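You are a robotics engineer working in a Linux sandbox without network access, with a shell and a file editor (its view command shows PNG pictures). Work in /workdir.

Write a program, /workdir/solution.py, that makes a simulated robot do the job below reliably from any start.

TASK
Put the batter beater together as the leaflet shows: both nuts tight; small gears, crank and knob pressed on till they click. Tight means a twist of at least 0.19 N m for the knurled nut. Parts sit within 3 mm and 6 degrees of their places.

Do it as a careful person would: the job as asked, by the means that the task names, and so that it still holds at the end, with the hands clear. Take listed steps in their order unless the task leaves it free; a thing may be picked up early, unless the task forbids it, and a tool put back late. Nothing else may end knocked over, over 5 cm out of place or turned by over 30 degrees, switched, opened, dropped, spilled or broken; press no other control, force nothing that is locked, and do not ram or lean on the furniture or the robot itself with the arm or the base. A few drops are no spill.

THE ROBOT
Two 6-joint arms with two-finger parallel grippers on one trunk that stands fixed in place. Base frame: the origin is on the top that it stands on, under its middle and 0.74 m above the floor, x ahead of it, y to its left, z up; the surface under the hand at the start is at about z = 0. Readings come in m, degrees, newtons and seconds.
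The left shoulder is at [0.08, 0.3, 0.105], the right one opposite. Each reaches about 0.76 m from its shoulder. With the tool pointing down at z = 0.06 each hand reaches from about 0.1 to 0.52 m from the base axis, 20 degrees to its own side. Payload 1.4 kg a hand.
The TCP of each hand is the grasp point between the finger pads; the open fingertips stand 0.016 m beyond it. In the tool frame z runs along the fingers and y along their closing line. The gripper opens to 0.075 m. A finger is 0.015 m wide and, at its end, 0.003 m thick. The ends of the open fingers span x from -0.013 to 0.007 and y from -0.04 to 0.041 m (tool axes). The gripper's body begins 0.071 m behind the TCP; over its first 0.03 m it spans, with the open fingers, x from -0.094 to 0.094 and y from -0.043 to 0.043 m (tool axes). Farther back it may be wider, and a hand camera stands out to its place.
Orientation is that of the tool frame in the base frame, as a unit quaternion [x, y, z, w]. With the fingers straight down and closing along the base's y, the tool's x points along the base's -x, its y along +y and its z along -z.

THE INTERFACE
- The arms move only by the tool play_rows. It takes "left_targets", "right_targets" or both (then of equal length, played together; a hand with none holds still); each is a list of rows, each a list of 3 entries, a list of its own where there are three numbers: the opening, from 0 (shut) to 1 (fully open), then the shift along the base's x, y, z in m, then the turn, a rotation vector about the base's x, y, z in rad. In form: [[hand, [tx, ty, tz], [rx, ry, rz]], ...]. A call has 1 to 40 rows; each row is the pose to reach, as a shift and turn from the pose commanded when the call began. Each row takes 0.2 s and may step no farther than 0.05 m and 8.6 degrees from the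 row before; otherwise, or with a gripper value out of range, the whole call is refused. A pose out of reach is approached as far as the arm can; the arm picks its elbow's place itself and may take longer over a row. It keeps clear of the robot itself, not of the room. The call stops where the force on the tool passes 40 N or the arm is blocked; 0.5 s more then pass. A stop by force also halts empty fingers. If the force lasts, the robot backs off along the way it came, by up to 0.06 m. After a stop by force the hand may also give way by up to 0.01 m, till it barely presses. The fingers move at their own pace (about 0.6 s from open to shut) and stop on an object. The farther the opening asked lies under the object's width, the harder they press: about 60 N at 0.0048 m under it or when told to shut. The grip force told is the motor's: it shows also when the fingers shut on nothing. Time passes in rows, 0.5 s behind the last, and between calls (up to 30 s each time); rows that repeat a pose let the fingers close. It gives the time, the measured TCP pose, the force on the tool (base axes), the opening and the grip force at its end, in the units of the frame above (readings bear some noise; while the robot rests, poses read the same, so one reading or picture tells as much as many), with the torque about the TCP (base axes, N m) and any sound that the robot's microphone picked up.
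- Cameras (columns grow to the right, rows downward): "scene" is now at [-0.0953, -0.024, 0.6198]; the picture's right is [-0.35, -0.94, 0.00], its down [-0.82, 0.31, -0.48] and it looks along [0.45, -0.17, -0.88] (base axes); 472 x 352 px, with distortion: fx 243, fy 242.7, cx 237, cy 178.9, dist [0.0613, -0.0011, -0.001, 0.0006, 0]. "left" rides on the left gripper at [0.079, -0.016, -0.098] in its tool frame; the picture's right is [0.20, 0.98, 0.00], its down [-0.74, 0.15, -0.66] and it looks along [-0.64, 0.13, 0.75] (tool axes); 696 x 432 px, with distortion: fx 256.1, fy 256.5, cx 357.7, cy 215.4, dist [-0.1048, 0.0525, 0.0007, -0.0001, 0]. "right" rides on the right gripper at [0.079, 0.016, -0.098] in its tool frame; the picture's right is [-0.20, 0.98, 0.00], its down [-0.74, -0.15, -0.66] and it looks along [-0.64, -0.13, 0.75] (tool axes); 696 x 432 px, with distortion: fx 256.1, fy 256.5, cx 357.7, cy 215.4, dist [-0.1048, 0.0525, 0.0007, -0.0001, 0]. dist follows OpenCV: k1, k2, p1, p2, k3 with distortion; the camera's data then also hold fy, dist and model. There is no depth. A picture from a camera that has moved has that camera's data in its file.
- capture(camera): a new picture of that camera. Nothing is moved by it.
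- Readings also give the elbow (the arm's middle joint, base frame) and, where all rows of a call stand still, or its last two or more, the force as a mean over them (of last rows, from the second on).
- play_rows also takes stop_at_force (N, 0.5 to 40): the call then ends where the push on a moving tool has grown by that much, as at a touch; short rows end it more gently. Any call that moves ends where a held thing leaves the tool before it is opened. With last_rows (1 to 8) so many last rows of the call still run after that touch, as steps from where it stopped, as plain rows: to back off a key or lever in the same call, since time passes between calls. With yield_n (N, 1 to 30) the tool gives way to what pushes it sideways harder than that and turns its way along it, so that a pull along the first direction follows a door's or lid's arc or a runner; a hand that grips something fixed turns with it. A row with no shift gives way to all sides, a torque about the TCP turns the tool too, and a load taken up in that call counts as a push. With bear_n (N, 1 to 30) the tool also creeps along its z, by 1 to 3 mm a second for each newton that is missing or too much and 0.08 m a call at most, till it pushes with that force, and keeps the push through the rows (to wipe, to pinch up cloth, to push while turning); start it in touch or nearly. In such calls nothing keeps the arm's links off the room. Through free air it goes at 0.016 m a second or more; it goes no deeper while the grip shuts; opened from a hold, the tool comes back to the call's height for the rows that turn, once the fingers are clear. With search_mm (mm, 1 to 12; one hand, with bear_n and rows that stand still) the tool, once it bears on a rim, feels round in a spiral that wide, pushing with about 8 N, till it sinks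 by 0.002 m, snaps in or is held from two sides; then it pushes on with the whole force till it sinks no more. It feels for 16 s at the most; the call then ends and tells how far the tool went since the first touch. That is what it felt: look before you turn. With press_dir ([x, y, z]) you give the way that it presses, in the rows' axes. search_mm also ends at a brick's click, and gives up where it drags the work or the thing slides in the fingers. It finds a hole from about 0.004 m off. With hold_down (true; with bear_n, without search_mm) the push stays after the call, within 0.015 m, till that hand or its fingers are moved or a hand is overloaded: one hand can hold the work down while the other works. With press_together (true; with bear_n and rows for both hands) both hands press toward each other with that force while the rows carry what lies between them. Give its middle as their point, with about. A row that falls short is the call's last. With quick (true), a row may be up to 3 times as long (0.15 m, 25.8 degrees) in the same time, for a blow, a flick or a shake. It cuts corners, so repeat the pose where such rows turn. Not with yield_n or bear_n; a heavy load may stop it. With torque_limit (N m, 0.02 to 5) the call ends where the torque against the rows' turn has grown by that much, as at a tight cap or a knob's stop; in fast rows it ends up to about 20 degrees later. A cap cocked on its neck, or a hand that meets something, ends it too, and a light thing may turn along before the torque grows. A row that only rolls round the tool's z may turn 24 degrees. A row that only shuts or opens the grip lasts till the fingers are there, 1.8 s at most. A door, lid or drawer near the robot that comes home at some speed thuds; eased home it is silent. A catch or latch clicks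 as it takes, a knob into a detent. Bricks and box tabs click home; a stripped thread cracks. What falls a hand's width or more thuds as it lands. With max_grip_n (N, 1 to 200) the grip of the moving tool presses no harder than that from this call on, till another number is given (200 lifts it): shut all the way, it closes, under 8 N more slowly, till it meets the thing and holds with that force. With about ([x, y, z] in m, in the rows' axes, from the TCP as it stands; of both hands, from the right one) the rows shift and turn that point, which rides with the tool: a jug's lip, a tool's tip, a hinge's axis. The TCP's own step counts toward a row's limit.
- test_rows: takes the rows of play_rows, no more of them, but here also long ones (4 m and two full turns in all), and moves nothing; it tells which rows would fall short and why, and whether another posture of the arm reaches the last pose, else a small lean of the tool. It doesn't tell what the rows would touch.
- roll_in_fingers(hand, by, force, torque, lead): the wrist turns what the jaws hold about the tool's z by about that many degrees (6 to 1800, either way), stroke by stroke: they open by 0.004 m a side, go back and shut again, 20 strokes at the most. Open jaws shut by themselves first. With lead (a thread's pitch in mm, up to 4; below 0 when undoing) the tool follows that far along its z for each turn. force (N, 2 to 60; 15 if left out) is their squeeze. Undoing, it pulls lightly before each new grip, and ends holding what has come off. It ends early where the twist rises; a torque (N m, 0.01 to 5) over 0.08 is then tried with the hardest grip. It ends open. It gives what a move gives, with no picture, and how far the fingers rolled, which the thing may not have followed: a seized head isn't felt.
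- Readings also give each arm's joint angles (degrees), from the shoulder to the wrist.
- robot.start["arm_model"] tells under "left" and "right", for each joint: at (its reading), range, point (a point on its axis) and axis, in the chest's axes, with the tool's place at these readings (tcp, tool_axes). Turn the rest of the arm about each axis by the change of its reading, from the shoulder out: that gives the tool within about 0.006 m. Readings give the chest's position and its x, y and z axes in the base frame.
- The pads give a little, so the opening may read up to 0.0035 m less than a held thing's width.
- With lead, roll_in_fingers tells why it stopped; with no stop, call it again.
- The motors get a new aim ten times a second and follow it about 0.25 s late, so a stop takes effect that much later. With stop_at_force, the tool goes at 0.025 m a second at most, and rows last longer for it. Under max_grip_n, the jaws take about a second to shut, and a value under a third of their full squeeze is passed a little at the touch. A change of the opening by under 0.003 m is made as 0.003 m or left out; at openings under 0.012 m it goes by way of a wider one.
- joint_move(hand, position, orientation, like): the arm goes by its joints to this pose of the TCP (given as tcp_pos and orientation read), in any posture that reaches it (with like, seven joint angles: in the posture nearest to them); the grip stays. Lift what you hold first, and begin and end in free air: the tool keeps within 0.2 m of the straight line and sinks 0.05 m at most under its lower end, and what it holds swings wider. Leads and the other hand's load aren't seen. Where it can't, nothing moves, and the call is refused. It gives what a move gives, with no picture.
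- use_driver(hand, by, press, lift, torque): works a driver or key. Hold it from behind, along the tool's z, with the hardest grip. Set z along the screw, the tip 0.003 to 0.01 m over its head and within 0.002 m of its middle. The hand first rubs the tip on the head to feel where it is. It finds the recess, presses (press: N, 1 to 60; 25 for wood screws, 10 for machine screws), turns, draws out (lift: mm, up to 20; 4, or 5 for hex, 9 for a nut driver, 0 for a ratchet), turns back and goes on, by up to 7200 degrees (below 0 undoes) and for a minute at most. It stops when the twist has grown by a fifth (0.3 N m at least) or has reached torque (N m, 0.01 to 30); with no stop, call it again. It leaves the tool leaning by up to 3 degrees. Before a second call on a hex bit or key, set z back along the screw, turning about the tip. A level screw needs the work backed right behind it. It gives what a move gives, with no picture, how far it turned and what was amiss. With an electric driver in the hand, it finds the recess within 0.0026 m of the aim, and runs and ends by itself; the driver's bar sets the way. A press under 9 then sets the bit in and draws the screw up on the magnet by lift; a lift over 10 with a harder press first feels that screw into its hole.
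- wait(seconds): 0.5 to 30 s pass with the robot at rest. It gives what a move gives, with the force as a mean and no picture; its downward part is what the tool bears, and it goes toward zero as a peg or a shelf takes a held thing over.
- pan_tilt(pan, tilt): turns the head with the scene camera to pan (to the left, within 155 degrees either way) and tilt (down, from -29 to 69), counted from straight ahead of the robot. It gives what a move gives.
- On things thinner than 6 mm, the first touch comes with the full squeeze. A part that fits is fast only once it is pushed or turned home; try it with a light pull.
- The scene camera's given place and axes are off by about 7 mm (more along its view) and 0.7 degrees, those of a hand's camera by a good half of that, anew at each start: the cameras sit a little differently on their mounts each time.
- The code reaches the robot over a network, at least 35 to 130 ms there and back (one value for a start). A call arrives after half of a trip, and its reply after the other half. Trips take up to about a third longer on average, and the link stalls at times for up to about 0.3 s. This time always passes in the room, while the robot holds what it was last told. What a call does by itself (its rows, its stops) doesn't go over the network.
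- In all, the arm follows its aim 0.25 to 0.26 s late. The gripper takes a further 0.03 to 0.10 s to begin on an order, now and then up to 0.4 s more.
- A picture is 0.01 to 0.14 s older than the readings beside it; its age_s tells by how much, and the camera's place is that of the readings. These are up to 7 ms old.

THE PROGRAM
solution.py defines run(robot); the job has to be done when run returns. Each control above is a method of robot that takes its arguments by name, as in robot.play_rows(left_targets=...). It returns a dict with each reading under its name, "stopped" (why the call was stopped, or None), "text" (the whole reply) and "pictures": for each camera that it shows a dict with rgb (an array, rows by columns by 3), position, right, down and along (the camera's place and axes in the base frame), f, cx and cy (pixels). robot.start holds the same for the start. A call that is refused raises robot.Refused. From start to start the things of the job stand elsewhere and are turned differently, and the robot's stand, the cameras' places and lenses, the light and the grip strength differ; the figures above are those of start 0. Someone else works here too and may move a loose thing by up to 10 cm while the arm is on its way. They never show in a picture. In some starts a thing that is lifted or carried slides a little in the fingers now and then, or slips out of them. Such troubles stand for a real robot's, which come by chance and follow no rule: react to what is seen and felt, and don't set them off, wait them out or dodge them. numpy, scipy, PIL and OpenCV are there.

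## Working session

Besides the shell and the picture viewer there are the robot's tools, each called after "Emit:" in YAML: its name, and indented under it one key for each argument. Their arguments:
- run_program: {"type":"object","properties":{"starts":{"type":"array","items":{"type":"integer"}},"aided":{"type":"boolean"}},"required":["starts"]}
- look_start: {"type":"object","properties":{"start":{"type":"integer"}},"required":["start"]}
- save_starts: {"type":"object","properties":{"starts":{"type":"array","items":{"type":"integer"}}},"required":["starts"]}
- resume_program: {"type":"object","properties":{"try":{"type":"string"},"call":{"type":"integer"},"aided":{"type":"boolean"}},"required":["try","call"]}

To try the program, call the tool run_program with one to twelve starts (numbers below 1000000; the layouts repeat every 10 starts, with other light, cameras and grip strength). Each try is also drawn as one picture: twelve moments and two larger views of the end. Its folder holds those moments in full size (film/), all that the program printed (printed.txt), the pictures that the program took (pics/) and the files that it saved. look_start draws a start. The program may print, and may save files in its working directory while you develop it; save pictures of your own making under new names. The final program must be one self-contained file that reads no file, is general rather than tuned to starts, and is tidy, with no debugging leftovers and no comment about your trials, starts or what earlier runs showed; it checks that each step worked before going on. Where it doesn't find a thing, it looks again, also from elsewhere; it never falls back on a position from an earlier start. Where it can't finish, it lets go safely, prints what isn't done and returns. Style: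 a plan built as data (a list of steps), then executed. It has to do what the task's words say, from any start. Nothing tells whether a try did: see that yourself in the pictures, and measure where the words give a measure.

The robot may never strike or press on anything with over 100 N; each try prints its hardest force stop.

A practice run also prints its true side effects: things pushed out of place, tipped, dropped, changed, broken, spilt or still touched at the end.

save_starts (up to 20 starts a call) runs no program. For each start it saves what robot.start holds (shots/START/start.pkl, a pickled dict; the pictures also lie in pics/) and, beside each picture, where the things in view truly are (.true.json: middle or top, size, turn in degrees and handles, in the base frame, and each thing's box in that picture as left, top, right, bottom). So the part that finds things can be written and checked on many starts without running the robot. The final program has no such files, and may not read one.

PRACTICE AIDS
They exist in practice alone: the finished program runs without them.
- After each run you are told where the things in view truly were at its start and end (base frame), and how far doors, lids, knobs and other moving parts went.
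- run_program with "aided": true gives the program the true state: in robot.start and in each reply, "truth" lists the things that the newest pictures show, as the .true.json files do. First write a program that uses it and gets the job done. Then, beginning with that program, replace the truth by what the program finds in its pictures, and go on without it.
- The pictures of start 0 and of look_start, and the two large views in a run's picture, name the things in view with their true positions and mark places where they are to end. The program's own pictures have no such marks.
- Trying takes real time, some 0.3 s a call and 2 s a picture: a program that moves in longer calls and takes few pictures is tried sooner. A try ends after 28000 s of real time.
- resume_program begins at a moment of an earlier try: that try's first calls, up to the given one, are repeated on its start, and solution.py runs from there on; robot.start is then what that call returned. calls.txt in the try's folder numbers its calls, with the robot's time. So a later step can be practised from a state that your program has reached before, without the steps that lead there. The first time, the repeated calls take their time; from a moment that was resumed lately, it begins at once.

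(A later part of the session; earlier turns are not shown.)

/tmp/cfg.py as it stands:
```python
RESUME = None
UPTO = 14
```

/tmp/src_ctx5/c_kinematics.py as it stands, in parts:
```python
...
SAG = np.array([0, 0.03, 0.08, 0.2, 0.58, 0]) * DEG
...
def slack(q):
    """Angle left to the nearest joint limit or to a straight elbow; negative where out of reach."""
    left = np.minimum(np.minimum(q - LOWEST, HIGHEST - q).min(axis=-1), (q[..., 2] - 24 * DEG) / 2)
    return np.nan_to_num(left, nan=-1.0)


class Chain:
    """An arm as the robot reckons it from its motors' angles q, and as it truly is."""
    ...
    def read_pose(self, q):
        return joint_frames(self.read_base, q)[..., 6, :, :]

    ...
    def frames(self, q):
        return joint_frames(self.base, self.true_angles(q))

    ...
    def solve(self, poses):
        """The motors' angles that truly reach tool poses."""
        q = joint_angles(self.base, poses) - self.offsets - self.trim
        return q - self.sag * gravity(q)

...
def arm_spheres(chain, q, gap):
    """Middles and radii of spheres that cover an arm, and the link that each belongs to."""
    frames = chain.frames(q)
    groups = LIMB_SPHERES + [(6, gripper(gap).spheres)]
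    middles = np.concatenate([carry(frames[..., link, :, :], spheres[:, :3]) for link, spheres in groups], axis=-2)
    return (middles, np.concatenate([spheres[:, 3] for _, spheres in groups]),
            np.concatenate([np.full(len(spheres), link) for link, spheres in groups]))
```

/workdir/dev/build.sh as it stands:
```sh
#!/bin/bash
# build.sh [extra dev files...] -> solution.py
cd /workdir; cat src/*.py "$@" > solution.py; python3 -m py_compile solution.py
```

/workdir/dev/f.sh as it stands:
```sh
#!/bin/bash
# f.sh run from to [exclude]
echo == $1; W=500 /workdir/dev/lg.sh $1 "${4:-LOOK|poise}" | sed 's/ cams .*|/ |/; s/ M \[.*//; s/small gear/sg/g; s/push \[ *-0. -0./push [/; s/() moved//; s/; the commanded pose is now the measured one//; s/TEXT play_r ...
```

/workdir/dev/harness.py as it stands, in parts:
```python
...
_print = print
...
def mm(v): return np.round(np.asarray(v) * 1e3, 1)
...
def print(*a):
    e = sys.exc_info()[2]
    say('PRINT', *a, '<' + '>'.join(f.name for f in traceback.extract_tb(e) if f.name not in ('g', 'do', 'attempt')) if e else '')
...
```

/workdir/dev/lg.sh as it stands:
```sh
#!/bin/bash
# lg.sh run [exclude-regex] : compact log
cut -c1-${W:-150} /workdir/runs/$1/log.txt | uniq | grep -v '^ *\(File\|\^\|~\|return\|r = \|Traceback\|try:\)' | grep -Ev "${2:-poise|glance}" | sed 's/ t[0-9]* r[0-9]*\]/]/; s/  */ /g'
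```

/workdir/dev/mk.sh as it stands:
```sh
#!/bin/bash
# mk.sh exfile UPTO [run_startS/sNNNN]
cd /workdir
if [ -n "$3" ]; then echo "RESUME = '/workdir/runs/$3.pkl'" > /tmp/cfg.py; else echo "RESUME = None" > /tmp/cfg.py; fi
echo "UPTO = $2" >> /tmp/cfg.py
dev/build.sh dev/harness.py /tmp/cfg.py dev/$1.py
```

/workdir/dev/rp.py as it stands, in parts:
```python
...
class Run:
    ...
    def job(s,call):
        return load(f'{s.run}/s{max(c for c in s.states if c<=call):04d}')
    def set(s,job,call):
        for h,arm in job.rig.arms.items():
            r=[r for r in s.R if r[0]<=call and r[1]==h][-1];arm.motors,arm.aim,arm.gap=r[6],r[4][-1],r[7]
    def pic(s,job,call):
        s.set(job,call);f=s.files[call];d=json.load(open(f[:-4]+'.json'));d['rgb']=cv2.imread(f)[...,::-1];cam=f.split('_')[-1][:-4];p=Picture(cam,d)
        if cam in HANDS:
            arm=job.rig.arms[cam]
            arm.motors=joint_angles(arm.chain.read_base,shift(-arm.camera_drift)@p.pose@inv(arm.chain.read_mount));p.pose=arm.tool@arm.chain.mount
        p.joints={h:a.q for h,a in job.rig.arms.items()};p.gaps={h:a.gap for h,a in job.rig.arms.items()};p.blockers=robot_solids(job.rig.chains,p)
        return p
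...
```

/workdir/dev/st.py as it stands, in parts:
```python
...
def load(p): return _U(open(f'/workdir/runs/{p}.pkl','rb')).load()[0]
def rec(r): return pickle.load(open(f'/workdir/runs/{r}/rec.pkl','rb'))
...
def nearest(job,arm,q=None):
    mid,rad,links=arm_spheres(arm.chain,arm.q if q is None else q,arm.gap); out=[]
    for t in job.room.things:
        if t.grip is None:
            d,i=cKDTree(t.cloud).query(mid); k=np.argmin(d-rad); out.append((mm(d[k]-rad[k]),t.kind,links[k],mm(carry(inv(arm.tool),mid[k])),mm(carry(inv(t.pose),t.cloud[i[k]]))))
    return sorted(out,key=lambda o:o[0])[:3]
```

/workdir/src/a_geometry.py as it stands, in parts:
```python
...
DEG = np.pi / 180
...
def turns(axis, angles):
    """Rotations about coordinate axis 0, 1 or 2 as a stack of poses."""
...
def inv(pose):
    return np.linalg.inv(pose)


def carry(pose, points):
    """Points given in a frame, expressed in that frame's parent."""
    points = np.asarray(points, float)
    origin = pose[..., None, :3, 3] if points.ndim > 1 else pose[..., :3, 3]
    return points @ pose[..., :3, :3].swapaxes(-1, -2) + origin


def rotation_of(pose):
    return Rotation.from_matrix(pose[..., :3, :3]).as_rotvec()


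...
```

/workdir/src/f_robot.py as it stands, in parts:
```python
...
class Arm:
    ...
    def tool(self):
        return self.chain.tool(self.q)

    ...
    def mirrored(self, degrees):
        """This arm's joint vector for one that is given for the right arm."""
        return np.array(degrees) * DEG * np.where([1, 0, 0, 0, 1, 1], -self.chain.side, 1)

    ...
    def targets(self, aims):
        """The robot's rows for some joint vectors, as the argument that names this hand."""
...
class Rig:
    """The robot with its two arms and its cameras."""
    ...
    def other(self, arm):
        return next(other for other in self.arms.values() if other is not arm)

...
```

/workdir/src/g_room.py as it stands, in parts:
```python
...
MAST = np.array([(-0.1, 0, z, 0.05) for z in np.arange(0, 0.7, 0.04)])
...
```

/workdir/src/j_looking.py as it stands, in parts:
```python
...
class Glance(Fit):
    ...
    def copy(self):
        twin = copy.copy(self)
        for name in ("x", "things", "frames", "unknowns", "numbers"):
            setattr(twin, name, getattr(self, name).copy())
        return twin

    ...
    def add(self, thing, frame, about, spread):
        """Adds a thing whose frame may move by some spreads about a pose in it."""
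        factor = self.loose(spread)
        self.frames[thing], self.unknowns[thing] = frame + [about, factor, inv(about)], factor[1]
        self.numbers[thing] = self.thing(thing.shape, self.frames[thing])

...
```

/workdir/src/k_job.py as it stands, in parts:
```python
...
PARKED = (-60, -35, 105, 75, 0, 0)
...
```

View /workdir/v/a.jpg

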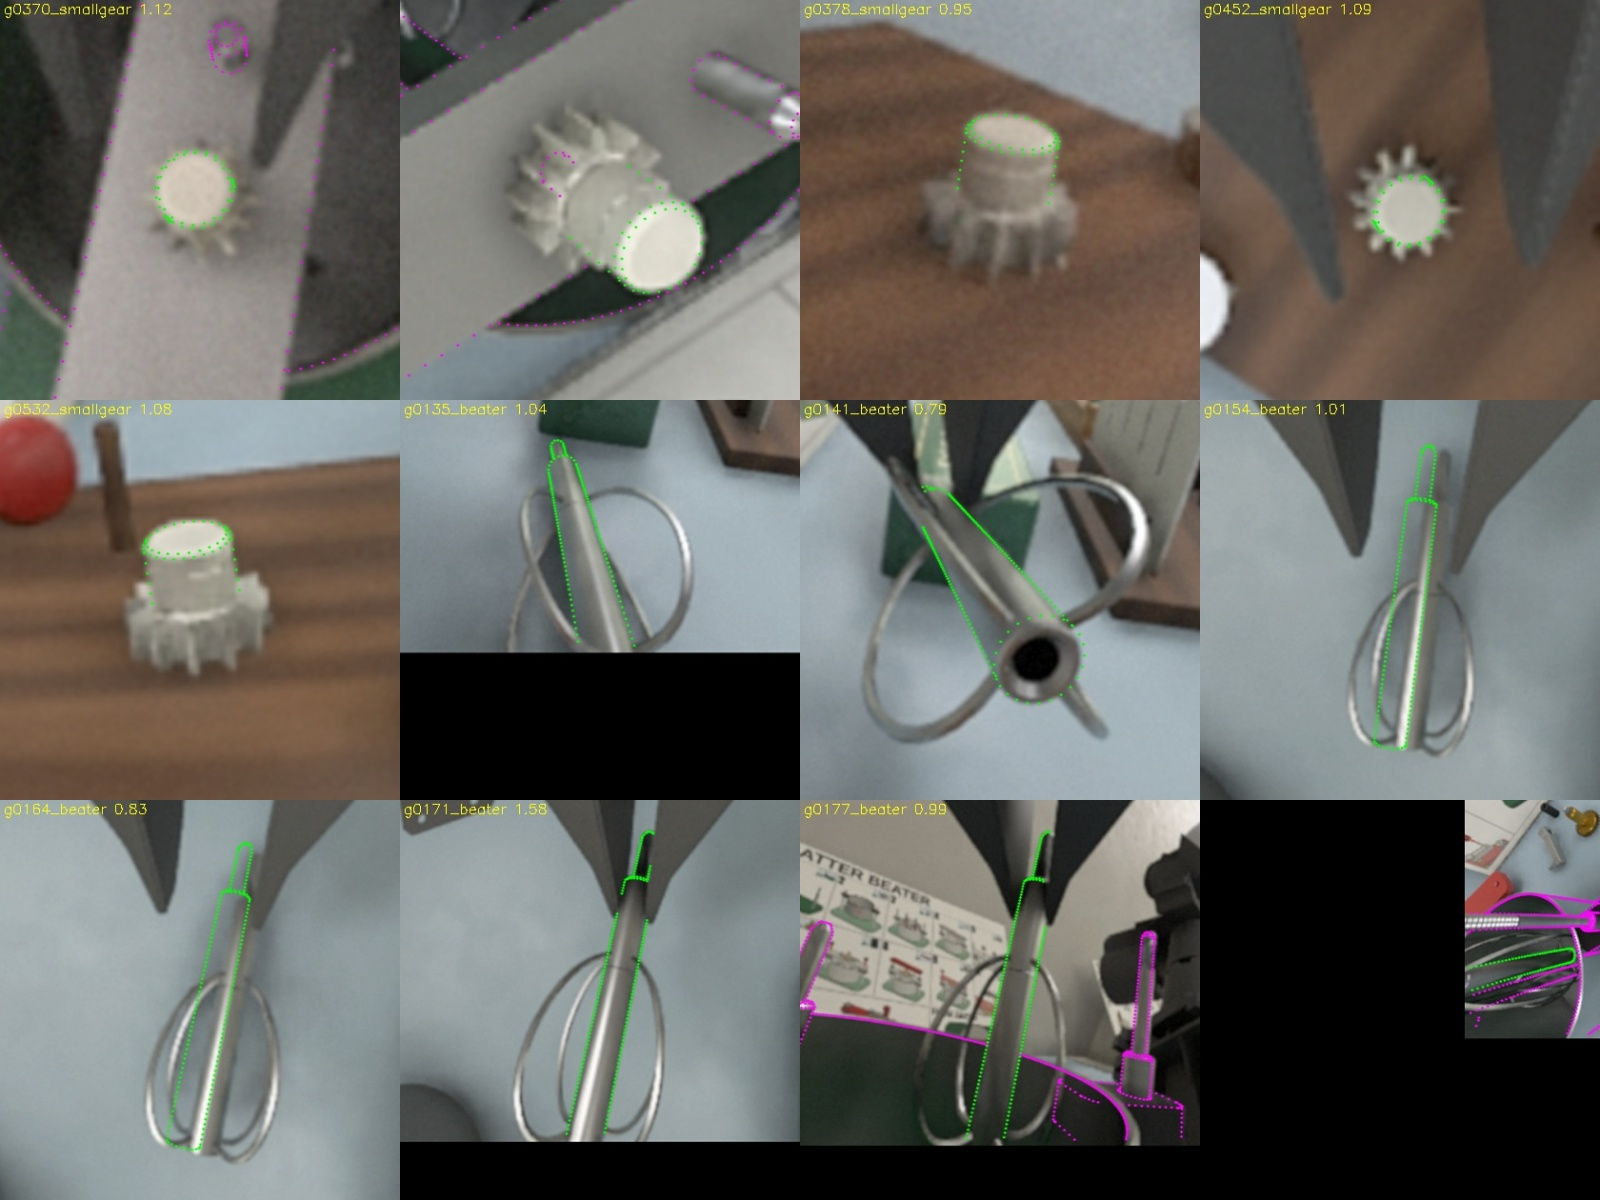

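```bash
cd /workdir; grep -h 'TEXT' runs/02[0-4]*/log.txt | sed 's/^\[[^]]*\] //; s/stops so far: [0-9]*//; s/, the hardest at [0-9]* N//; s/row [0-9]*/row N/g; s/[0-9.]* m /X m /g; s/[0-9.]* degrees/X deg/g' | cut -c1-230 | sort | uniq -c | sort -rn | head -24; C=330 dev/f.sh 024_start12 575 2000 'LOOK|poise|glance|height|rub|push|dip|SAVED|nut h' | head -24
```

```text
     52 TEXT play_rows 
     14 TEXT play_rows heard: snap
      7 TEXT play_rows stopped in row N (right hand): the torque grew by the amount asked; the commanded pose is now the measured one
      7 TEXT play_rows heard: snap / 
      4 TEXT play_rows  / stopped in row N (right hand): the arm was blocked; the commanded pose is now the measured one
      4 TEXT play_rows  / stopped in row N (left hand): the torque grew by the amount asked; the commanded pose is now the measured one
      3 TEXT play_rows left hand out of reach, approached as far as the arm can: row N (row N: the arm would meet the other arm; short by X m and X deg)
      3 TEXT play_rows  / stopped in row N (left hand): the force on the tool passed its limit at 40 N (the readings are from after the stop); the commanded pose is now the measured one
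      2 TEXT play_rows left hand out of reach, approached as far as the arm can: row N (row N: the arm would meet the other arm; short by X m and X deg) / 
      1 TEXT play_rows the right forearm leant on something, up to 8 N / 
      1 TEXT play_rows the left forearm leant on something, up to 11 N / 
      1 TEXT play_rows stopped in row N (left hand): the torque grew by the amount asked; the commanded pose is now the measured one
      1 TEXT play_rows right hand out of reach, approached as far as the arm can: row N (row N: the arm would meet the robot's body; short by X m and X deg) / 
      1 TEXT play_rows right hand out of reach, approached as far as the arm can: row N (row N: the arm would meet the robot's body; short by X m and X deg)
      1 TEXT play_rows right hand out of reach, approached as far as the arm can: row N (row N: joint 6 at its end (1 is at the shoulder); short by X m and X deg)
      1 TEXT play_rows left hand out of reach, approached as far as the arm can: row N (row N: the arm would meet the other arm; short by X m and X deg) / the right upper arm leant on something, up to 5 N
      1 TEXT play_rows left hand out of reach, approached as far as the arm can: row N (row N: joint 6 at its end (1 is at the shoulder); short by X m and X deg) / 
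      1 TEXT play_rows heard: thud / 
== 024_start12
[577] CHECK first nut True [ 0.2 -0.8 2.1] [ 0.4 -0.1 -0. ] nut[309, -171, 154]y139.0t0
[577] STEP second nut
[577] TAKE nut left p40 w24.3 c3.3 at [ 158.1 -316. 5.9] up 1.00
[582]  left hand out of reach, approached as far as the arm can: row 35 (row 35: the arm would meet the other arm; short by 0.014 m and 1.0 degrees)
[582] PRINT second nut: the left arm fell short <fetch>take>go>move>play>play
[582] STEP second nut
[582] TAKE nut left p50 w24.3 c4.3 at [ 158.1 -316. 5.9] up 1.00
[583]  
[584] TEST left hand would fall short: row 1, 2, 3 (row 1: the arm would meet the other arm; short by 0.006 m and 4.0 degrees; no clear posture reaches the last 
[585] TEST left hand would fall short: row 1, 2, 3 (row 1: the arm would meet the other arm; short by 0.006 m and 4.0 degrees; no clear posture reaches the last 
[586] TEST left hand would fall short: row 1, 2, 3 (row 1: the arm would meet the other arm; short by 0.006 m and 4.0 degrees; no clear posture reaches the last 
[586] PRINT second nut: the left arm finds no way <fetch>take>go
[586] STEP second nut
[586] TAKE nut left p40 w24.3 c5.0 at [ 158.1 -316. 5.9] up 1.00
[591]  left hand out of reach, approached as far as the arm can: row 3 (row 3: the arm would meet the other arm; short by 0.006 m and 0.0 degrees) / the right upper arm leant on something, up to 5 N
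[591] PRINT second nut: the left arm fell short <fetch>take>line>move>play>play
[591] STEP second nut
[591] TAKE nut right p-20 w24.3 c5.0 at [ 160.5 -313.4 6.1] up 1.00
[593]  
[595] TEST right hand would fall short: row 8 (row 8: the arm would meet the robot's body; short by 0.008 m and 2.0 degrees; no clear posture reaches the last po
[596] TEST right hand would fall short: row 8 (row 8: the arm would meet the robot's body; short by 0.008 m and 2.0 degrees; no clear posture reaches the last po
[597] TEST right hand would fall short: row 8 (row 8: the arm would meet the robot's body; short by 0.008 m and 2.0 degrees; no clear posture reaches the last po
[597] PRINT second nut: the right arm finds no way <fetch>take>go
```

```bash
cd /workdir; cat src/c_kinematics.py; grep -B3 -h 'leant' runs/02[0-4]*/log.txt | cut -c1-170; grep -l leant runs/*/log.txt
```

```text
# ---------------------------------------------------------------- kinematics

JOINT_AXES = (2, 1, 1, 1, 0, 2)
LINKS = (shift(0.02, 0, 0), shift(0, 0, 0.264), shift(-0.06, 0, 0.245), shift(0, 0, 0.074), np.eye(4),
         shift(0.044, 0, 0.1663))
LOWEST = np.array([-140, -88, 2, -88, -88, -118]) * DEG
HIGHEST = np.array([140, 118, 175, 88, 88, 118]) * DEG
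REACHES = np.array([0.45, 0.45, 0.4, 0.25, 0.18, 0.12])
STIFFNESS = np.array([80, 80, 80, 10, 10, 10.0])
FRICTION = np.array([0.4, 0.7, 0.55, 0.6, 0.5, 0.38]) * DEG
BACKLASH = np.array([0.15, 0, 0, 0, 0, 0.04]) * DEG
PLAY = np.array([0.07, 0.06, 0.06, 0.07, 0.08, 0.08]) * DEG
SAG = np.array([0, 0.03, 0.08, 0.2, 0.58, 0]) * DEG
MASSES = ((1.2, 1, (0, 0, 0.13)), (0.9, 2, (-0.04, 0, 0.17)), (0.45, 3, (0, 0, 0.06)), (0.9, 5, (0.01, 0, 0.056)))
CAMERA_TURN = {"left": (-34.35, -27.97, 74.72), "right": (-29.49, -36.25, 96.84)}
LIMBS = ((0, (-0.04, -0.04, -0.105), (0.055, 0.04, 0.04)), (1, (-0.036, -0.05, -0.03), (0.036, 0.05, 0.1)),
         (1, (-0.033, -0.04, 0.1), (0.033, 0.04, 0.3)), (2, (-0.095, -0.036, -0.03), (0.0, 0.036, 0.06)),
         (2, (-0.092, -0.036, 0.06), (-0.028, 0.036, 0.275)), (3, (-0.035, -0.036, -0.03), (0.06, 0.036, 0.11)))


def joint_frames(base, angles):
    """The frame of each joint, then the tool's."""
    pose, frames = base, []
    for joint, (axis, link) in enumerate(zip(JOINT_AXES, LINKS)):
        frames.append(pose @ turns(axis, angles[..., joint]))
        pose = frames[-1] @ link
    return np.stack(frames + [pose], axis=-3)


def joint_angles(base, poses):
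    """The joint angles that reach tool poses; not a number where the arm is too short."""
    wrist = inv(base) @ poses @ inv(LINKS[5])
    swing = heading(wrist[..., :3, 3])
    wrist = turns(2, -swing) @ wrist
    pitch = np.arctan2(wrist[..., 0, 2], wrist[..., 2, 2]) % (2 * np.pi)
    lean = -np.arcsin(np.clip(wrist[..., 1, 2], -1, 1))
    roll = np.arctan2(wrist[..., 1, 0], wrist[..., 1, 1])
    out = wrist[..., 0, 3] - LINKS[0][0, 3] - LINKS[3][2, 3] * np.sin(pitch)
    up = wrist[..., 2, 3] - LINKS[3][2, 3] * np.cos(pitch)
    upper, fore = LINKS[1][2, 3], np.linalg.norm(LINKS[2][:3, 3])
    with np.errstate(invalid="ignore"):
        bend = np.arccos((out ** 2 + up ** 2 - upper ** 2 - fore ** 2) / (2 * upper * fore))
    shoulder = wrap(np.arctan2(out, up) - np.arctan2(fore * np.sin(bend), upper + fore * np.cos(bend)))
    elbow = bend - np.arctan2(LINKS[2][0, 3], LINKS[2][2, 3])
    return np.stack([swing, shoulder, elbow, wrap(pitch - shoulder - elbow), lean, roll], axis=-1)


def jacobian(frames, point):
    """For each joint: the motion of a point that rides with the tool, and the tool's turn."""
    axes = frames[range(6), :3, JOINT_AXES]
    return np.hstack([np.cross(axes, point - frames[:6, :3, 3]), axes]).T


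def gravity(q):
    """Torque of the arm's own weight at each joint."""
    frames = joint_frames(np.eye(4), q)
    torque = np.zeros(q.shape)
    for mass, link, middle in MASSES:
        middle = carry(frames[..., link, :, :], middle)
        for joint in range(1, link + 1):
            frame = frames[..., joint, :3, :]
            moment = np.cross(middle - frame[..., 3], -9.81 * mass * Z)
            torque[..., joint] += np.sum(moment * frame[..., JOINT_AXES[joint]], axis=-1)
    return torque


def slack(q):
    """Angle left to the nearest joint limit or to a straight elbow; negative where out of reach."""
    left = np.minimum(np.minimum(q - LOWEST, HIGHEST - q).min(axis=-1), (q[..., 2] - 24 * DEG) / 2)
    return np.nan_to_num(left, nan=-1.0)


class Chain:
    """An arm as the robot reckons it from its motors' angles q, and as it truly is."""

    def __init__(self, hand):
        self.side = 1 if hand == "left" else -1
        self.base = self.read_base = shift(0.06, 0.3 * self.side, 0.105)
        self.mount = self.read_mount = turn(np.array(CAMERA_TURN[hand]) * DEG) @ shift(0, 0.00374, -0.1265)
        self.offsets, self.sag, self.trim = np.zeros(6), SAG, np.zeros(6)

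    def motors(self, angles, place):
        """The motors' angles from a reading's seven rounded angles and its place of the tool."""
        q = (np.delete(angles, 2) - [0, 0, 0, 0, 90, 0]) * [-self.side, 1, 1, 1, -self.side, -self.side] * DEG
        frames = joint_frames(self.read_base, q)
        moves = jacobian(frames, frames[6, :3, 3])[:3]
        return q + moves.T @ np.linalg.solve(moves @ moves.T + 0.005 * np.eye(3), place - frames[6, :3, 3])

    def read_pose(self, q):
        return joint_frames(self.read_base, q)[..., 6, :, :]

    def true_angles(self, q):
        return q + self.offsets + self.trim + self.sag * gravity(q)

    def frames(self, q):
        return joint_frames(self.base, self.true_angles(q))

    def tool(self, q):
        return self.frames(q)[..., 6, :, :]

    def solve(self, poses):
        """The motors' angles that truly reach tool poses."""
        q = joint_angles(self.base, poses) - self.offsets - self.trim
        return q - self.sag * gravity(q)

    def reach(self, poses, pivot=(0, 0, 0)):
        """Like solve, but the tool leans outward about a point of its frame where the wrist cannot bend far enough."""
        places = carry(poses, pivot)
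        for _ in range(4):
            q = self.solve(poses)
            excess = np.clip(np.nan_to_num(q[..., 3] - HIGHEST[3] + 1.5 * DEG), 0, 1)
            swing = turns(2, np.nan_to_num(q[..., 0]))
            poses = swing @ turns(1, -0.8 * excess) @ swing.swapaxes(-1, -2) @ poses
            poses[..., :3, 3] += places - carry(poses, pivot)
        return q


LIMB_SOLIDS = [(link, hull(box_corners(low, high))) for link, low, high in LIMBS]
LIMB_SPHERES = [(link, fill(low, high)) for link, low, high in LIMBS]
CAMERA_SOLID = hull(box_corners((-0.016, -0.016, -0.03), (0.016, 0.016, -0.002)))


def robot_solids(chains, picture):
    """Solids that cover both arms as they stood for a picture, but not the camera that took it."""
    solids = []
    for hand, chain in chains.items():
        frames = chain.frames(picture.joints[hand])
        tool = picture.pose @ inv(chain.mount) if hand == picture.camera else frames[6]
        solids += list(moved_solids(gripper(picture.gaps[hand]).solids, tool))
        solids += [moved_solids(solid, frames[link]) for link, solid in LIMB_SOLIDS]
        if hand != picture.camera:
            solids.append(moved_solids(CAMERA_SOLID, tool @ chain.mount))
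    return np.array(solids)


def arm_spheres(chain, q, gap):
    """Middles and radii of spheres that cover an arm, and the link that each belongs to."""
    frames = chain.frames(q)
    groups = LIMB_SPHERES + [(6, gripper(gap).spheres)]
    middles = np.concatenate([carry(frames[..., link, :, :], spheres[:, :3]) for link, spheres in groups], axis=-2)
    return (middles, np.concatenate([spheres[:, 3] for _, spheres in groups]),
            np.concatenate([np.full(len(spheres), link) for link, spheres in groups]))
[586 t1367 r3201] STEP second nut
[586 t1367 r3202] TAKE nut left p40 w24.3 c5.0 at [ 158.1 -316.     5.9] up 1.00
[590 t1371 r3208]   glance nut 1.19 moved [2.4 2.5 0.2] [-0.8  0.2  0. ] cams l[-1.6  0.1 -2.8] | 
[591 t1373 r3211] TEXT play_rows left hand out of reach, approached as far as the arm can: row 3 (row 3: the arm would meet the other arm; short by 0.006 m and 0.0 degree
--
[1355 t3020 r5754] LOOK FOR ['knob'] ([],)
[1396 t3088 r5811]   LOOKED 41 calls; lacks ['knob'] []
[1396 t3088 r5811] LOOK FOR ['knob'] ([],)
[1404 t3104 r5822] TEXT play_rows the left forearm leant on something, up to 11 N / stops so far: 2, the hardest at 40 N
--
[1166 t2739 r5540] PRINT crank: the left arm fell short <find_things>look_for>go>move>play>play
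[1166 t2739 r5540] LOOK FOR ['crank'] ([array([ 0.15, -0.11,  0.01])],)
[1168 t2745 r5543] TEXT play_rows stops so far: 1
[1208 t2814 r5602] TEXT play_rows the right forearm leant on something, up to 8 N / stops so far: 1
runs/024_start12/log.txt
runs/024_start16/log.txt
runs/024_start19/log.txt
```

```bash
cd /workdir; cat > /tmp/a.py <<'EOF'
from rp import *
for run,c,h in (('024_start16',1404,'left'),('024_start19',1208,'right'),('024_start12',591,'left')):
    r=Run(run);job=r.job(10**5);r.set(job,c-1);e=[x for x in r.R if x[0]>=c and x[1]==h][0];arm=job.rig.arms[h];o=job.rig.other(arm)
    print(run,e[0],'other',o.q/DEG,'from',e[2]/DEG,'\n',e[4]/DEG,'got',e[6]/DEG)
    Q=np.vstack([np.linspace(a,b,8) for a,b in zip([e[2],*e[4]],e[4])])
    m2,r2,l2=arm_spheres(o.chain,o.q,o.gap);best=[]
    for q in Q:
        m,rad,l=arm_spheres(arm.chain,q,arm.gap);d=cdist(m,m2)-rad[:,None]-r2;i,j=np.unravel_index(d.argmin(),d.shape)
        fo=l==2
        best.append((mm(d.min()),l[i],l2[j],nearest(job,arm,q)[0][:3],mm((cKDTree(job.room.clutter).query(m)[0]-rad)[fo].min()),mm((cdist(m,MAST[:,:3])-rad[:,None]-.05)[fo].min()),mm((m[fo,2]-rad[fo]).min())))
    for b in best[::max(1,len(best)//8)]:print('  ',*b)
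EOF
dev/py /tmp/a.py 2>&1 | sed 's/np.float64//g; s/np.int64//g'
```

```text
024_start16 1404 other [-61.36 -33.59 103.08  74.46  -0.15  -0.52] from [-24.94  14.38  83.29  50.34  -0.06  99.85] 
 [[-52.99   6.87 128.94  71.46 -65.42  81.01]] got [-52.06   4.25 131.82  67.38 -66.47  85.91]
   379.5 1 2 ((126.4), 'nut', (6)) 326.1 263.3 349.9
   368.6 2 2 ((91.9), 'nut', (6)) 325.3 256.1 327.9
   355.1 2 2 ((69.3), 'cover', (6)) 305.9 249.0 305.1
   340.2 2 2 ((51.3), 'cover', (6)) 287.8 242.1 282.4
   323.1 2 1 ((47.0), 'nut', (6)) 272.8 235.3 260.0
   306.0 2 1 ((42.6), 'cover', (6)) 261.8 228.2 238.1
   291.6 2 1 ((50.9), 'cover', (6)) 254.5 220.3 216.9
   281.6 2 1 ((68.3), 'cover', (3)) 252.1 212.4 196.5
024_start19 1208 other [ 58.64 -34.24 104.2   75.    -1.48  -1.24] from [ 22.41  15.8   87.58  45.63  -2.33 -90.91] 
 [[ 49.25  21.67 110.33  49.72  67.48 -85.82]] got [ 46.68  21.29 109.8   45.8   68.71 -86.3 ]
   383.0 1 2 ((105.3), 'board', (6)) 301.3 271.3 326.5
   376.1 2 2 ((81.6), 'board', (6)) 295.5 266.3 307.5
   364.5 2 2 ((67.2), 'board', (6)) 292.6 260.6 288.5
   350.5 2 2 ((64.1), 'board', (6)) 292.9 254.1 269.6
   336.2 2 2 ((68.5), 'board', (6)) 295.4 247.0 250.9
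   318.3 2 1 ((60.6), 'nut', (6)) 299.8 239.0 232.4
   300.1 2 1 ((46.9), 'nut', (6)) 306.1 230.2 214.3
   282.7 2 1 ((40.5), 'cover', (6)) 313.9 220.7 196.6
024_start12 591 other [-60.76 -35.51 105.36  74.71  -0.13  -0.64] from [-78.8   59.66  35.12  45.97   5.96   8.1 ] 
 [[-78.85  57.2   41.31  41.27   6.61   8.6 ]
 [-78.84  56.02  45.85  37.74   6.83   8.68]
 [-78.83  55.2   49.7   34.54   7.05   8.77]] got [-78.44  57.81  46.    36.79   6.31   8.2 ]
   0.8 6 1 ((35.8), 'nut', (6)) 401.4 120.0 228.1
   -0.2 6 1 ((34.2), 'nut', (6)) 403.7 119.8 231.6
   -1.1 6 1 ((32.6), 'nut', (6)) 406.0 119.5 232.5
   -1.6 6 1 ((30.8), 'nut', (6)) 407.1 119.4 230.1
   -2.3 6 1 ((26.9), 'nut', (6)) 407.9 119.4 225.8
   -3.0 6 1 ((23.0), 'nut', (6)) 408.6 119.4 221.5
   -3.2 6 1 ((20.6), 'nut', (6)) 408.8 119.4 218.6
   -3.3 6 1 ((16.9), 'nut', (6)) 407.5 119.4 214.3
```

```bash
cd /workdir; cat > /tmp/a.py <<'EOF'
from rp import *
ims=[]
for run,c,h in (('024_start16',1404,'left'),('024_start19',1208,'right')):
    r=Run(run);job=r.job(10**5);cc=min(k for k in r.files if k>c);p=r.pic(job,cc);ims.append(p.rgb[...,::-1]);arm=job.rig.arms[h]
    print(cc,p.camera,[(t.kind,mm(t.middle)) for t in job.built.values() if t.kind in('cover','crank','nut')],mm(arm.chain.frames(arm.q)[2:,:3,3]).tolist(),mm(arm.eye))
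    print([l for l in open(r.dir+'/calls.txt')][c-3:c+1])
    for e in r.R:
        if c-6<e[0]<c+4:print(e[0],e[1],(e[4][-1]-e[6])/DEG)
cv2.imwrite('v/a.jpg',np.hstack(ims))
EOF
dev/py /tmp/a.py; ls runs/024_start19/film runs/024_start16/film | tr '\n' ' '
```

```text
1405 left [('cover', array([262.9, -66.6, 144.8])), ('nut', array([295.4,  20.1, 155. ])), ('nut', array([ 230.6, -152.4,  154.7])), ('crank', array([270.1, -39.8, 171.6]))] [[78.0, 267.7, 365.7], [210.8, 100.5, 231.4], [193.8, 124.3, 163.5], [193.8, 124.3, 163.5], [318.8, 240.3, 140.9]] [290.7 194.5 239.5]
['1402 3099.7 s capture\n', '1403 3100.4 s test_rows\n', '1404 3103.6 s play_rows\n', '1405 3103.8 s capture\n']
1401 left [-0.37  1.89 -3.36  1.84  0.34 -1.96]
1404 left [-0.93  2.62 -2.88  4.07  1.06 -4.9 ]
1407 left [-0.06 -1.13 -1.18 -0.07  1.62 -2.64]
1209 right [('cover', array([321.3, 143.7, 144.5])), ('nut', array([319. ,  50.8, 154.3])), ('nut', array([323.1, 234.8, 154.9]))] [[133.7, -215.3, 349.7], [286.4, -48.8, 237.4], [292.5, -43.3, 163.9], [292.5, -43.3, 163.9], [418.5, -158.8, 144.9]] [ 339.8 -139.8  255.4]
['1206 2809.9 s capture\n', '1207 2811.3 s test_rows\n', '1208 2814.1 s play_rows\n', '1209 2814.3 s capture\n']
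1205 right [-0.46  0.12 -0.56 -0.8  -1.59 -1.14]
1208 right [ 2.57  0.38  0.53  3.91 -1.22  0.48]
1211 right [ 0.31 -1.99 -0.22 -0.09 -1.17 -0.35]
runs/024_start16/film: 00_0s.png 01_54s.png 02_148s.png 03_261s.png 04_574s.png 05_887s.png 06_1225s.png 07_1516s.png 08_2075s.png 09_2555s.png 10_3308s.png 11_3589s.png  runs/024_start19/film: 00_0s.png 01_53s.png 02_145s.png 03_241s.png 04_511s.png 05_791s.png 06_1097s.png 07_1350s.png 08_1852s.png 09_2283s.png 10_2976s.png 11_3151s.png 
```

View /workdir/v/a.jpg

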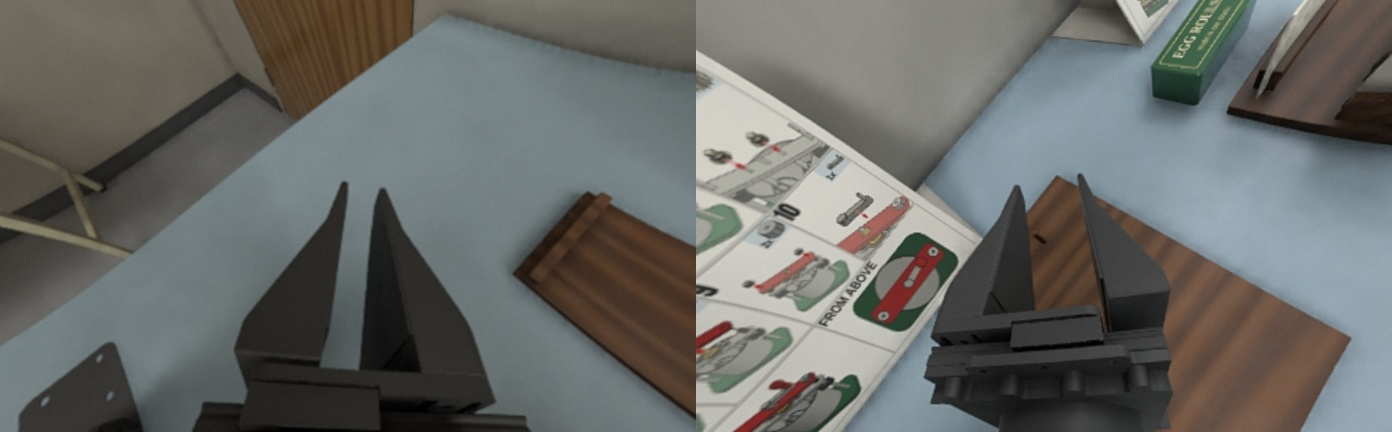

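```bash
cd /workdir; cat > /tmp/a.py <<'EOF'
from rp import *
out=[]
for s in range(10,20):
    R=rec(f'024_start{s}')
    for e in R:
        if np.abs(e[4][:,4]).max()<40*DEG: continue
        ch=Chain(e[1]);q=np.vstack([e[4],e[6]]);m,r,l=arm_spheres(ch,q,.03);a=(l==6)&(r>.012);b=l==2
        d=(np.linalg.norm(m[:,a,None]-m[:,None,b],axis=-1)-r[a,None]-r[b]).min(axis=2);k,i=np.unravel_index(d.argmin(),d.shape)
        out.append((mm(d.min()),s,e[0],e[1],(q[k,3:]/DEG).round(),mm(carry(inv(ch.tool(q[k])),m[k,a][i]))))
out.sort(key=lambda o:o[0]);seen=set()
for o in out:
    k=(o[3],*(o[4]//4))
    if k not in seen and len(seen)<22:seen.add(k);print(*o)
EOF
dev/py /tmp/a.py
```

```text
-9.9 19 1233 left [ 40.  78. -99.] [  30.    0. -130.]
-8.9 13 700 right [  78.   80. -105.] [  30.    0. -130.]
-3.4 19 951 right [ 84. -75.  16.] [ -44.    0. -164.]
-3.3 18 713 right [ 84. -73.  -5.] [ -44.    0. -164.]
-3.2 16 677 left [ -80.  -74. -106.] [ -44.    0. -164.]
-3.1 13 881 right [ 86. -66.  60.] [ -44.    0. -164.]
-3.1 16 1158 right [ 86. -66. -24.] [ -44.    0. -164.]
-3.0 14 1250 right [ 77. -71.  20.] [ -44.    0. -164.]
-3.0 16 693 left [ -66.  -81. -115.] [ -44.    0. -164.]
-2.9 10 22 left [ 86.  60. -76.] [ -44.    0. -164.]
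-2.9 10 45 right [ 86. -60.  76.] [ -44.   -0. -164.]
-2.9 10 857 right [-80. -68.  29.] [ -44.    0. -164.]
-2.9 14 650 right [ 81. -66.  29.] [ -44.    0. -164.]
-2.8 13 745 right [ 80. -64.  44.] [ -44.    0. -164.]
-2.8 14 699 right [ 77. -66.  -3.] [ -44.   -0. -164.]
-2.8 14 1096 left [73. 71. -2.] [ -44.    0. -164.]
-2.8 16 702 left [ -62.  -80. -118.] [ -44.    0. -164.]
-2.8 18 374 right [ 66. -76.  -8.] [ -44.    0. -164.]
-2.8 18 668 right [ 83. -61.   2.] [ -44.    0. -164.]
-2.8 19 212 left [ 80. -66.  88.] [ -44.    0. -164.]
-2.7 10 862 right [-73. -67.  25.] [ -44.   -0. -164.]
-2.7 13 776 left [ 77.  65. -33.] [ -44.    0. -164.]
```

```bash
cd /workdir; cat > /tmp/a.py <<'EOF'
from rp import *
out=set()
for s in range(10,20):
    for e in rec(f'024_start{s}'):
        for k,q in enumerate(np.vstack([e[4][:-1],e[6]])):
            q=q/DEG
            if q[4]*q[5]<0 and abs(q[4])>56 and abs(q[5])>55 and e[0]>56: out.add((e[1],*(int(v) for v in q[[4,5,3]].round()),s,e[0]))
o={}
for x in sorted(out): o.setdefault((x[0],x[1]//3,x[2]//6),x)
print(*[f'{x[0][0]} {x[1]},{x[2]} J4={x[3]} {x[4]}:{x[5]} |' for x in o.values()])
EOF
dev/py /tmp/a.py; dev/f.sh 024_start19 1225 1240 xx; dev/f.sh 024_start13 690 705 xx
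```

```text
l -66,79 J4=50 13:905 | l -66,86 J4=67 16:1404 | l -61,106 J4=63 13:139 | l -60,107 J4=64 13:139 | l -59,77 J4=57 12:427 | l -58,57 J4=46 18:355 | l -57,98 J4=53 14:1100 | l 56,-92 J4=63 13:658 | l 56,-57 J4=79 18:455 | l 57,-58 J4=66 14:1310 | l 58,-93 J4=47 19:1150 | l 59,-106 J4=42 13:448 | l 59,-86 J4=28 14:974 | l 59,-80 J4=49 14:620 | l 59,-68 J4=81 13:986 | l 59,-66 J4=57 14:613 | l 60,-78 J4=74 18:458 | l 62,-67 J4=57 13:445 | l 62,-58 J4=53 19:1230 | l 63,-71 J4=68 13:508 | l 63,-59 J4=68 14:664 | l 64,-82 J4=-24 12:325 | l 64,-64 J4=38 18:405 | l 66,-94 J4=25 18:521 | l 67,-61 J4=41 14:1230 | l 69,-77 J4=20 12:374 | l 71,-67 J4=39 18:518 | l 78,-99 J4=40 19:1233 | r -69,76 J4=49 14:1244 | r -69,85 J4=54 16:1213 | r -68,57 J4=55 13:534 | r -67,64 J4=68 13:881 | r -67,82 J4=59 16:1213 | r -67,102 J4=2 19:1012 | r -66,60 J4=86 13:881 | r -64,69 J4=66 14:1036 | r -63,63 J4=72 16:1045 | r -63,94 J4=53 16:714 | r -62,57 J4=57 13:975 | r -62,80 J4=57 18:620 | r -61,98 J4=73 18:748 | r -61,104 J4=75 16:1216 | r -60,94 J4=37 13:434 | r -59,68 J4=43 16:1167 | r -59,86 J4=44 18:150 | r -58,63 J4=76 14:877 | r -58,98 J4=52 18:371 | r -57,58 J4=51 16:1504 | r -57,69 J4=77 13:378 | r -57,74 J4=38 16:1258 | r -57,78 J4=47 14:1118 | r -57,99 J4=-1 18:450 | r 59,-81 J4=68 13:708 | r 59,-62 J4=75 18:429 | r 62,-92 J4=60 14:918 | r 63,-108 J4=70 13:708 | r 69,-86 J4=46 19:1208 | r 79,-105 J4=78 13:700 |
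== 024_start19
[1226]  right hand out of reach, approached as far as the arm can: row 12 (row 12: the arm would meet the robot's body; short by 0.003 m and 4.0 degre
[1226] PRINT crank: the right arm fell short <find_things>look_for>go>move>play>play
[1226] LOOK FOR ['crank'] ([array([ 0.15, -0.11, 0.01])],)
[1228]  stops so far: 1
== 024_start13
```

```bash
cd /workdir; cat > dev/ex16.py <<'EOF'
def run(robot):
    rig = Rig(robot); L, R = rig.arms['left'], rig.arms['right']; rng = np.random.default_rng(int(time.time() * 1e3) % 100000 + os.getpid()); out = []
    def sample_q(arm, lo, hi, n=400):
        P = turns(2, rng.uniform(-np.pi, np.pi, n)) @ turns(1, np.pi - rng.uniform(0, 95, n) * DEG) @ turns(2, rng.uniform(-np.pi, np.pi, n))
        P[:, :3, 3] = rng.uniform(lo, hi, (n, 3)); q = arm.chain.solve(P); return q[slack(q) > 3 * DEG]
    def dist(a, b):
        m, r, _ = arm_spheres(L.chain, a, .03); n, s, _ = arm_spheres(R.chain, b, .03); i, j = r > .013, s > .013; i[::9] = j[::9] = True
        return (cdist(m[i], n[j]) - r[i, None] - s[j]).min()
    L.opening = R.opening = .4; t0 = time.time()
    while len(out) < 1500 and time.time() - t0 < 900:
        mode = rng.choice(['pair', 'parked', 'body'], p=[.45, .15, .4]); A, B = (L, R) if rng.random() < .5 else (R, L); s = A.chain.side
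        d = lambda a, b: dist(a, b) if A is L else dist(b, a)
        if mode == 'body':
            qb = B.aim; c = [(-.05, .12, 0), (.24, .48, .3)] if rng.random() < .55 else [(-.12, -.15, 0), (.16, .2, .45)]
            c = np.array(c) * [1, s, 1]; Q = sample_q(A, c.min(0), c.max(0))
            if not len(Q): continue
            qa = Q[0]; q0 = qa.copy(); q0[1:3] = np.array([rng.uniform(-5, 25), rng.uniform(50, 85)]) * DEG; q0[0] = .6 * qa[0]
        else:
            Q = sample_q(B, (.12, -.25, .02), (.45, .25, .3))
            if not len(Q): continue
            qb = B.mirrored(PARKED) if mode == 'parked' else Q[0]
            c = B.chain.tool(qb)[:3, 3] if mode == 'pair' else np.array([.12, -.27 * s, .15])
            qa = next((q for q in sample_q(A, np.maximum(c - .17, [0, -1, .01]), c + .17)[:14] if -.03 < d(q, qb) < .002), None)
            if qa is None: continue
            q0 = next((q for q in (qa + k * (A.mirrored(PARKED) - qa) * rng.uniform(.3, 1, 6) for k in (.2, .3, .45, .6, .8)) if d(q, qb) > .09), None)
            if q0 is None: continue
        pa = np.vstack([np.linspace(A.aim, q0, 13)[1:], np.linspace(q0, qa, 29)[1:]]); pb = np.vstack([np.linspace(B.aim, qb, 13)[1:], [qb] * 28])
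        if mode != 'body' and min(d(a, b) for a, b in zip(pa[4:12], pb[4:12])) < .07: continue
        try: text = robot.test_rows(**A.targets(pa), **B.targets(pb))['text']
        except robot.Refused as e: text = 'REFUSED ' + str(e)
        out.append((mode, A.hand, pa, pb, text))
        if len(out) % 100 == 0: pickle.dump(out, open('rule.pkl', 'wb'))
    pickle.dump(out, open('rule.pkl', 'wb')); _print(len(out), out[-1][-1][:300])
EOF
dev/mk.sh ex16 0
```

```text
(no output)
```

Emit:
run_program:
  starts: [0,1]
  aided: true

```text
start 0: the program ran to its end; ended at 151 s after 1500 calls; force stops 0; side effects: none; picture: runs/025_start0/film.png
truly, at the start (base frame, m): beater stand middle [0.264, -0.14, 0.082], turned -18.0 degrees; beating pot middle [0.246, 0.104, 0.043], turned -92.0 degrees; gear bridge middle [0.432, 0.105, 0.029], turned -90.0 degrees; drive gear middle [0.395, -0.526, 0.023], turned -6.0 degrees; gear cover middle [0.508, 0.105, 0.021], turned -90.0 degrees; wire beater middle [0.314, -0.292, 0.065], turned 141.0 degrees; spacer sleeve middle [0.175, -0.394, 0.011], turned -179.0 degrees; wire beater middle [0.491, -0.085, 0.057], turned 42.0 degrees; spacer sleeve middle [0.242, -0.447, 0.019], turned 54.0 degrees; crank arm middle [0.282, -0.569, 0.009], turned 34.0 degrees; crank knob middle [0.503, -0.505, 0.012], turned -98.0 degrees; small gear middle [0.36, 0.044, 0.009], turned 173.0 degrees; knurled nut middle [0.417, -0.375, 0.014], turned -174.0 degrees; small gear middle [0.189, -0.276, 0.009], turned 15.0 degrees; knurled nut middle [0.545, -0.412, 0.006], turned -141.0 degrees; short divider middle [0.288, -0.652, 0.051], turned 0.0 degrees
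truly, at the end (base frame, m): beater stand middle [0.264, -0.14, 0.082], turned -18.0 degrees; beating pot middle [0.246, 0.104, 0.043], turned -92.0 degrees; gear bridge middle [0.432, 0.105, 0.029], turned -90.0 degrees; drive gear middle [0.395, -0.526, 0.023], turned -6.0 degrees; gear cover middle [0.508, 0.105, 0.021], turned -90.0 degrees; wire beater middle [0.314, -0.292, 0.065], turned 141.0 degrees; spacer sleeve middle [0.175, -0.394, 0.011], turned -179.0 degrees; wire beater middle [0.491, -0.085, 0.057], turned 42.0 degrees; spacer sleeve middle [0.242, -0.447, 0.019], turned 54.0 degrees; crank arm middle [0.282, -0.569, 0.009], turned 34.0 degrees; crank knob middle [0.503, -0.505, 0.012], turned -98.0 degrees; small gear middle [0.36, 0.044, 0.009], turned 173.0 degrees; knurled nut middle [0.417, -0.375, 0.014], turned -174.0 degrees; small gear middle [0.189, -0.276, 0.009], turned 15.0 degrees; knurled nut middle [0.545, -0.412, 0.006], turned -141.0 degrees; short divider middle [0.288, -0.652, 0.051], turned 0.0 degrees
1500 every row is in reach

start 1: the program ran to its end; ended at 146 s after 1500 calls; force stops 0; side effects: none; picture: runs/025_start1/film.png
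truly, at the start (base frame, m): beater stand middle [0.319, -0.069, 0.082], turned -88.0 degrees; beating pot middle [0.271, 0.236, 0.043], turned -119.0 degrees; gear bridge middle [0.432, 0.155, 0.029], turned -90.0 degrees; drive gear middle [0.488, -0.143, 0.023], turned -82.0 degrees; gear cover middle [0.508, 0.155, 0.021], turned -90.0 degrees; wire beater middle [0.359, -0.479, 0.057], turned -35.0 degrees; spacer sleeve middle [0.496, -0.01, 0.011], turned -13.0 degrees; wire beater middle [0.49, -0.48, 0.057], turned -90.0 degrees; spacer sleeve middle [0.461, -0.022, 0.011], turned 178.0 degrees; crank arm middle [0.299, -0.283, 0.017], turned 18.0 degrees; crank knob middle [0.273, -0.392, 0.02], turned 3.0 degrees; small gear middle [0.193, -0.224, 0.009], turned 82.0 degrees; knurled nut middle [0.431, -0.487, 0.006], turned 161.0 degrees; small gear middle [0.154, -0.032, 0.009], turned -40.0 degrees; knurled nut middle [0.202, -0.364, 0.006], turned 43.0 degrees; short divider middle [0.288, -0.602, 0.051], turned 0.0 degrees
truly, at the end (base frame, m): beater stand middle [0.319, -0.069, 0.082], turned -88.0 degrees; beating pot middle [0.271, 0.236, 0.043], turned -119.0 degrees; gear bridge middle [0.432, 0.155, 0.029], turned -90.0 degrees; drive gear middle [0.488, -0.143, 0.023], turned -82.0 degrees; gear cover middle [0.508, 0.155, 0.021], turned -90.0 degrees; wire beater middle [0.359, -0.479, 0.057], turned -35.0 degrees; spacer sleeve middle [0.496, -0.01, 0.011], turned -13.0 degrees; wire beater middle [0.49, -0.48, 0.057], turned -90.0 degrees; spacer sleeve middle [0.461, -0.022, 0.011], turned 178.0 degrees; crank arm middle [0.299, -0.283, 0.017], turned 18.0 degrees; crank knob middle [0.273, -0.392, 0.02], turned 3.0 degrees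; small gear middle [0.193, -0.224, 0.009], turned 82.0 degrees; knurled nut middle [0.431, -0.487, 0.006], turned 161.0 degrees; small gear middle [0.154, -0.032, 0.009], turned -40.0 degrees; knurled nut middle [0.202, -0.364, 0.006], turned 43.0 degrees; short divider middle [0.288, -0.602, 0.051], turned 0.0 degrees
1500 every row is in reach
```

```bash
cd /workdir; cat > dev/rule.py <<'EOF'
from st import *
import re,collections
D=[e for s in (0,1) for e in pickle.load(open(f'/workdir/runs/025_start{s}/rule.pkl','rb'))]
C=collections.Counter();B=[];FREE=[]
for mode,h,pa,pb,text in D:
    if 'short' not in text:
        C[mode,text[:22]]+=1
        if 'REF' not in text: FREE.append((mode,h,pa[-1],pb[-1]))
        continue
    ms=list(re.finditer(r'(\w+) hand would fall short: row ([\d, ]+?)[^\d(]*\(row (\d+): (.*?); short by ([\d.]+) m and ([\d.]+) degrees',text))
    if not ms: C['?',text[:200]]+=1;continue
    m=min(ms,key=lambda m:int(m[3]));k=int(m[3])-1;C[mode,m[1]==h,m[4],k>=12,int(m[2].split(',')[0])==k+1]+=1
    if k>=12 and 'meet' in m[4] and m[1]==h:
        ch=Chain(h);P=ch.read_pose(pa[k-1:k+1]);f=1-min(1,(float(m[5])+.002*float(m[6]))/(np.linalg.norm(P[1,:3,3]-P[0,:3,3])+.002*np.linalg.norm(rotation_of(inv(P[0])@P[1]))/DEG))
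        B.append((m[4][-4:],h,pa[k-1]+f*(pa[k]-pa[k-1]),pb[k],pa[k-1],pa[k]))
if __name__=='__main__':
    for k,v in C.most_common(25):print(v,k)
    print([t for *_,t in D if 'short' in t][:3])
    T=collections.defaultdict(list)
    for why,h,qa,qb,*_ in B:
        a,b=Chain(h),Chain('left' if h=='right' else 'right')
        for c in (a,b):c.sag=0*SAG
        if why==' arm':
            m,r,l=arm_spheres(a,qa,.03);n,s,k=arm_spheres(b,qb,.03);d=cdist(m,n)-r[:,None]-s;i,j=np.unravel_index(d.argmin(),d.shape);T[tuple(sorted((int(l[i]),int(k[j]))))].append(d.min())
    for k in sorted(T):print(k,len(T[k]),mm(np.percentile(T[k],[0,10,50,90,100])))
EOF
dev/py dev/rule.py
```

```text
863 (np.str_('pair'), True, 'the arm would meet the other arm', True, True)
649 (np.str_('body'), 'every row is in reach')
635 (np.str_('body'), True, "the arm would meet the robot's body", True, True)
361 (np.str_('pair'), 'every row is in reach')
358 (np.str_('parked'), True, 'the arm would meet the other arm', True, True)
40 (np.str_('parked'), 'every row is in reach')
39 (np.str_('pair'), False, "the arm would meet the robot's body", False, True)
35 (np.str_('parked'), True, "the arm would meet the robot's body", True, True)
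12 (np.str_('body'), True, 'the arm would meet the other arm', True, True)
4 (np.str_('pair'), True, "the arm would meet the robot's body", True, True)
3 (np.str_('body'), True, 'the arm would meet the other arm', False, True)
1 (np.str_('pair'), True, "the arm would meet the robot's body", False, True)
["left hand would fall short: row 40 (row 40: the arm would meet the robot's body; short by 0.015 m and 1.0 degrees; no clear posture reaches the last pose from here; it does with the tool turned by [-24.0, -9.0, 16.0] degrees about the base axes)", 'left hand would fall short: row 36, 37, 38, 39, 40 (row 36: the arm would meet the other arm; short by 0.021 m and 2.0 degrees; another posture of the arm reaches the last pose)', "right hand would fall short: row 37, 38, 39, 40 (row 37: the arm would meet the robot's body; short by 0.011 m and 1.0 degrees; no clear posture reaches the last pose from here; it does with the tool turned by [-12.0, 9.0, -2.0] degrees about the base axes)"]
(0, 6) 9 [-7.6 -7.5  8.3 23.3 28.2]
(1, 2) 3 [15.  15.1 15.2 16.3 16.5]
(1, 3) 61 [-28.1  -6.8  25.   44.6  58.8]
(1, 6) 252 [-20.1 -10.2   8.7  35.2  70.8]
(2, 3) 14 [-19.7   1.9  19.1  54.9  59.2]
(2, 6) 53 [-10.1   5.4  31.8  51.4  67.7]
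(3, 3) 12 [-4.8 -0.2  6.5 42.3 46.5]
(3, 6) 216 [-48.1  -1.7  22.5  59.4  80.6]
(6, 6) 613 [-43.2 -25.   -4.1  42.1  84.4]
```

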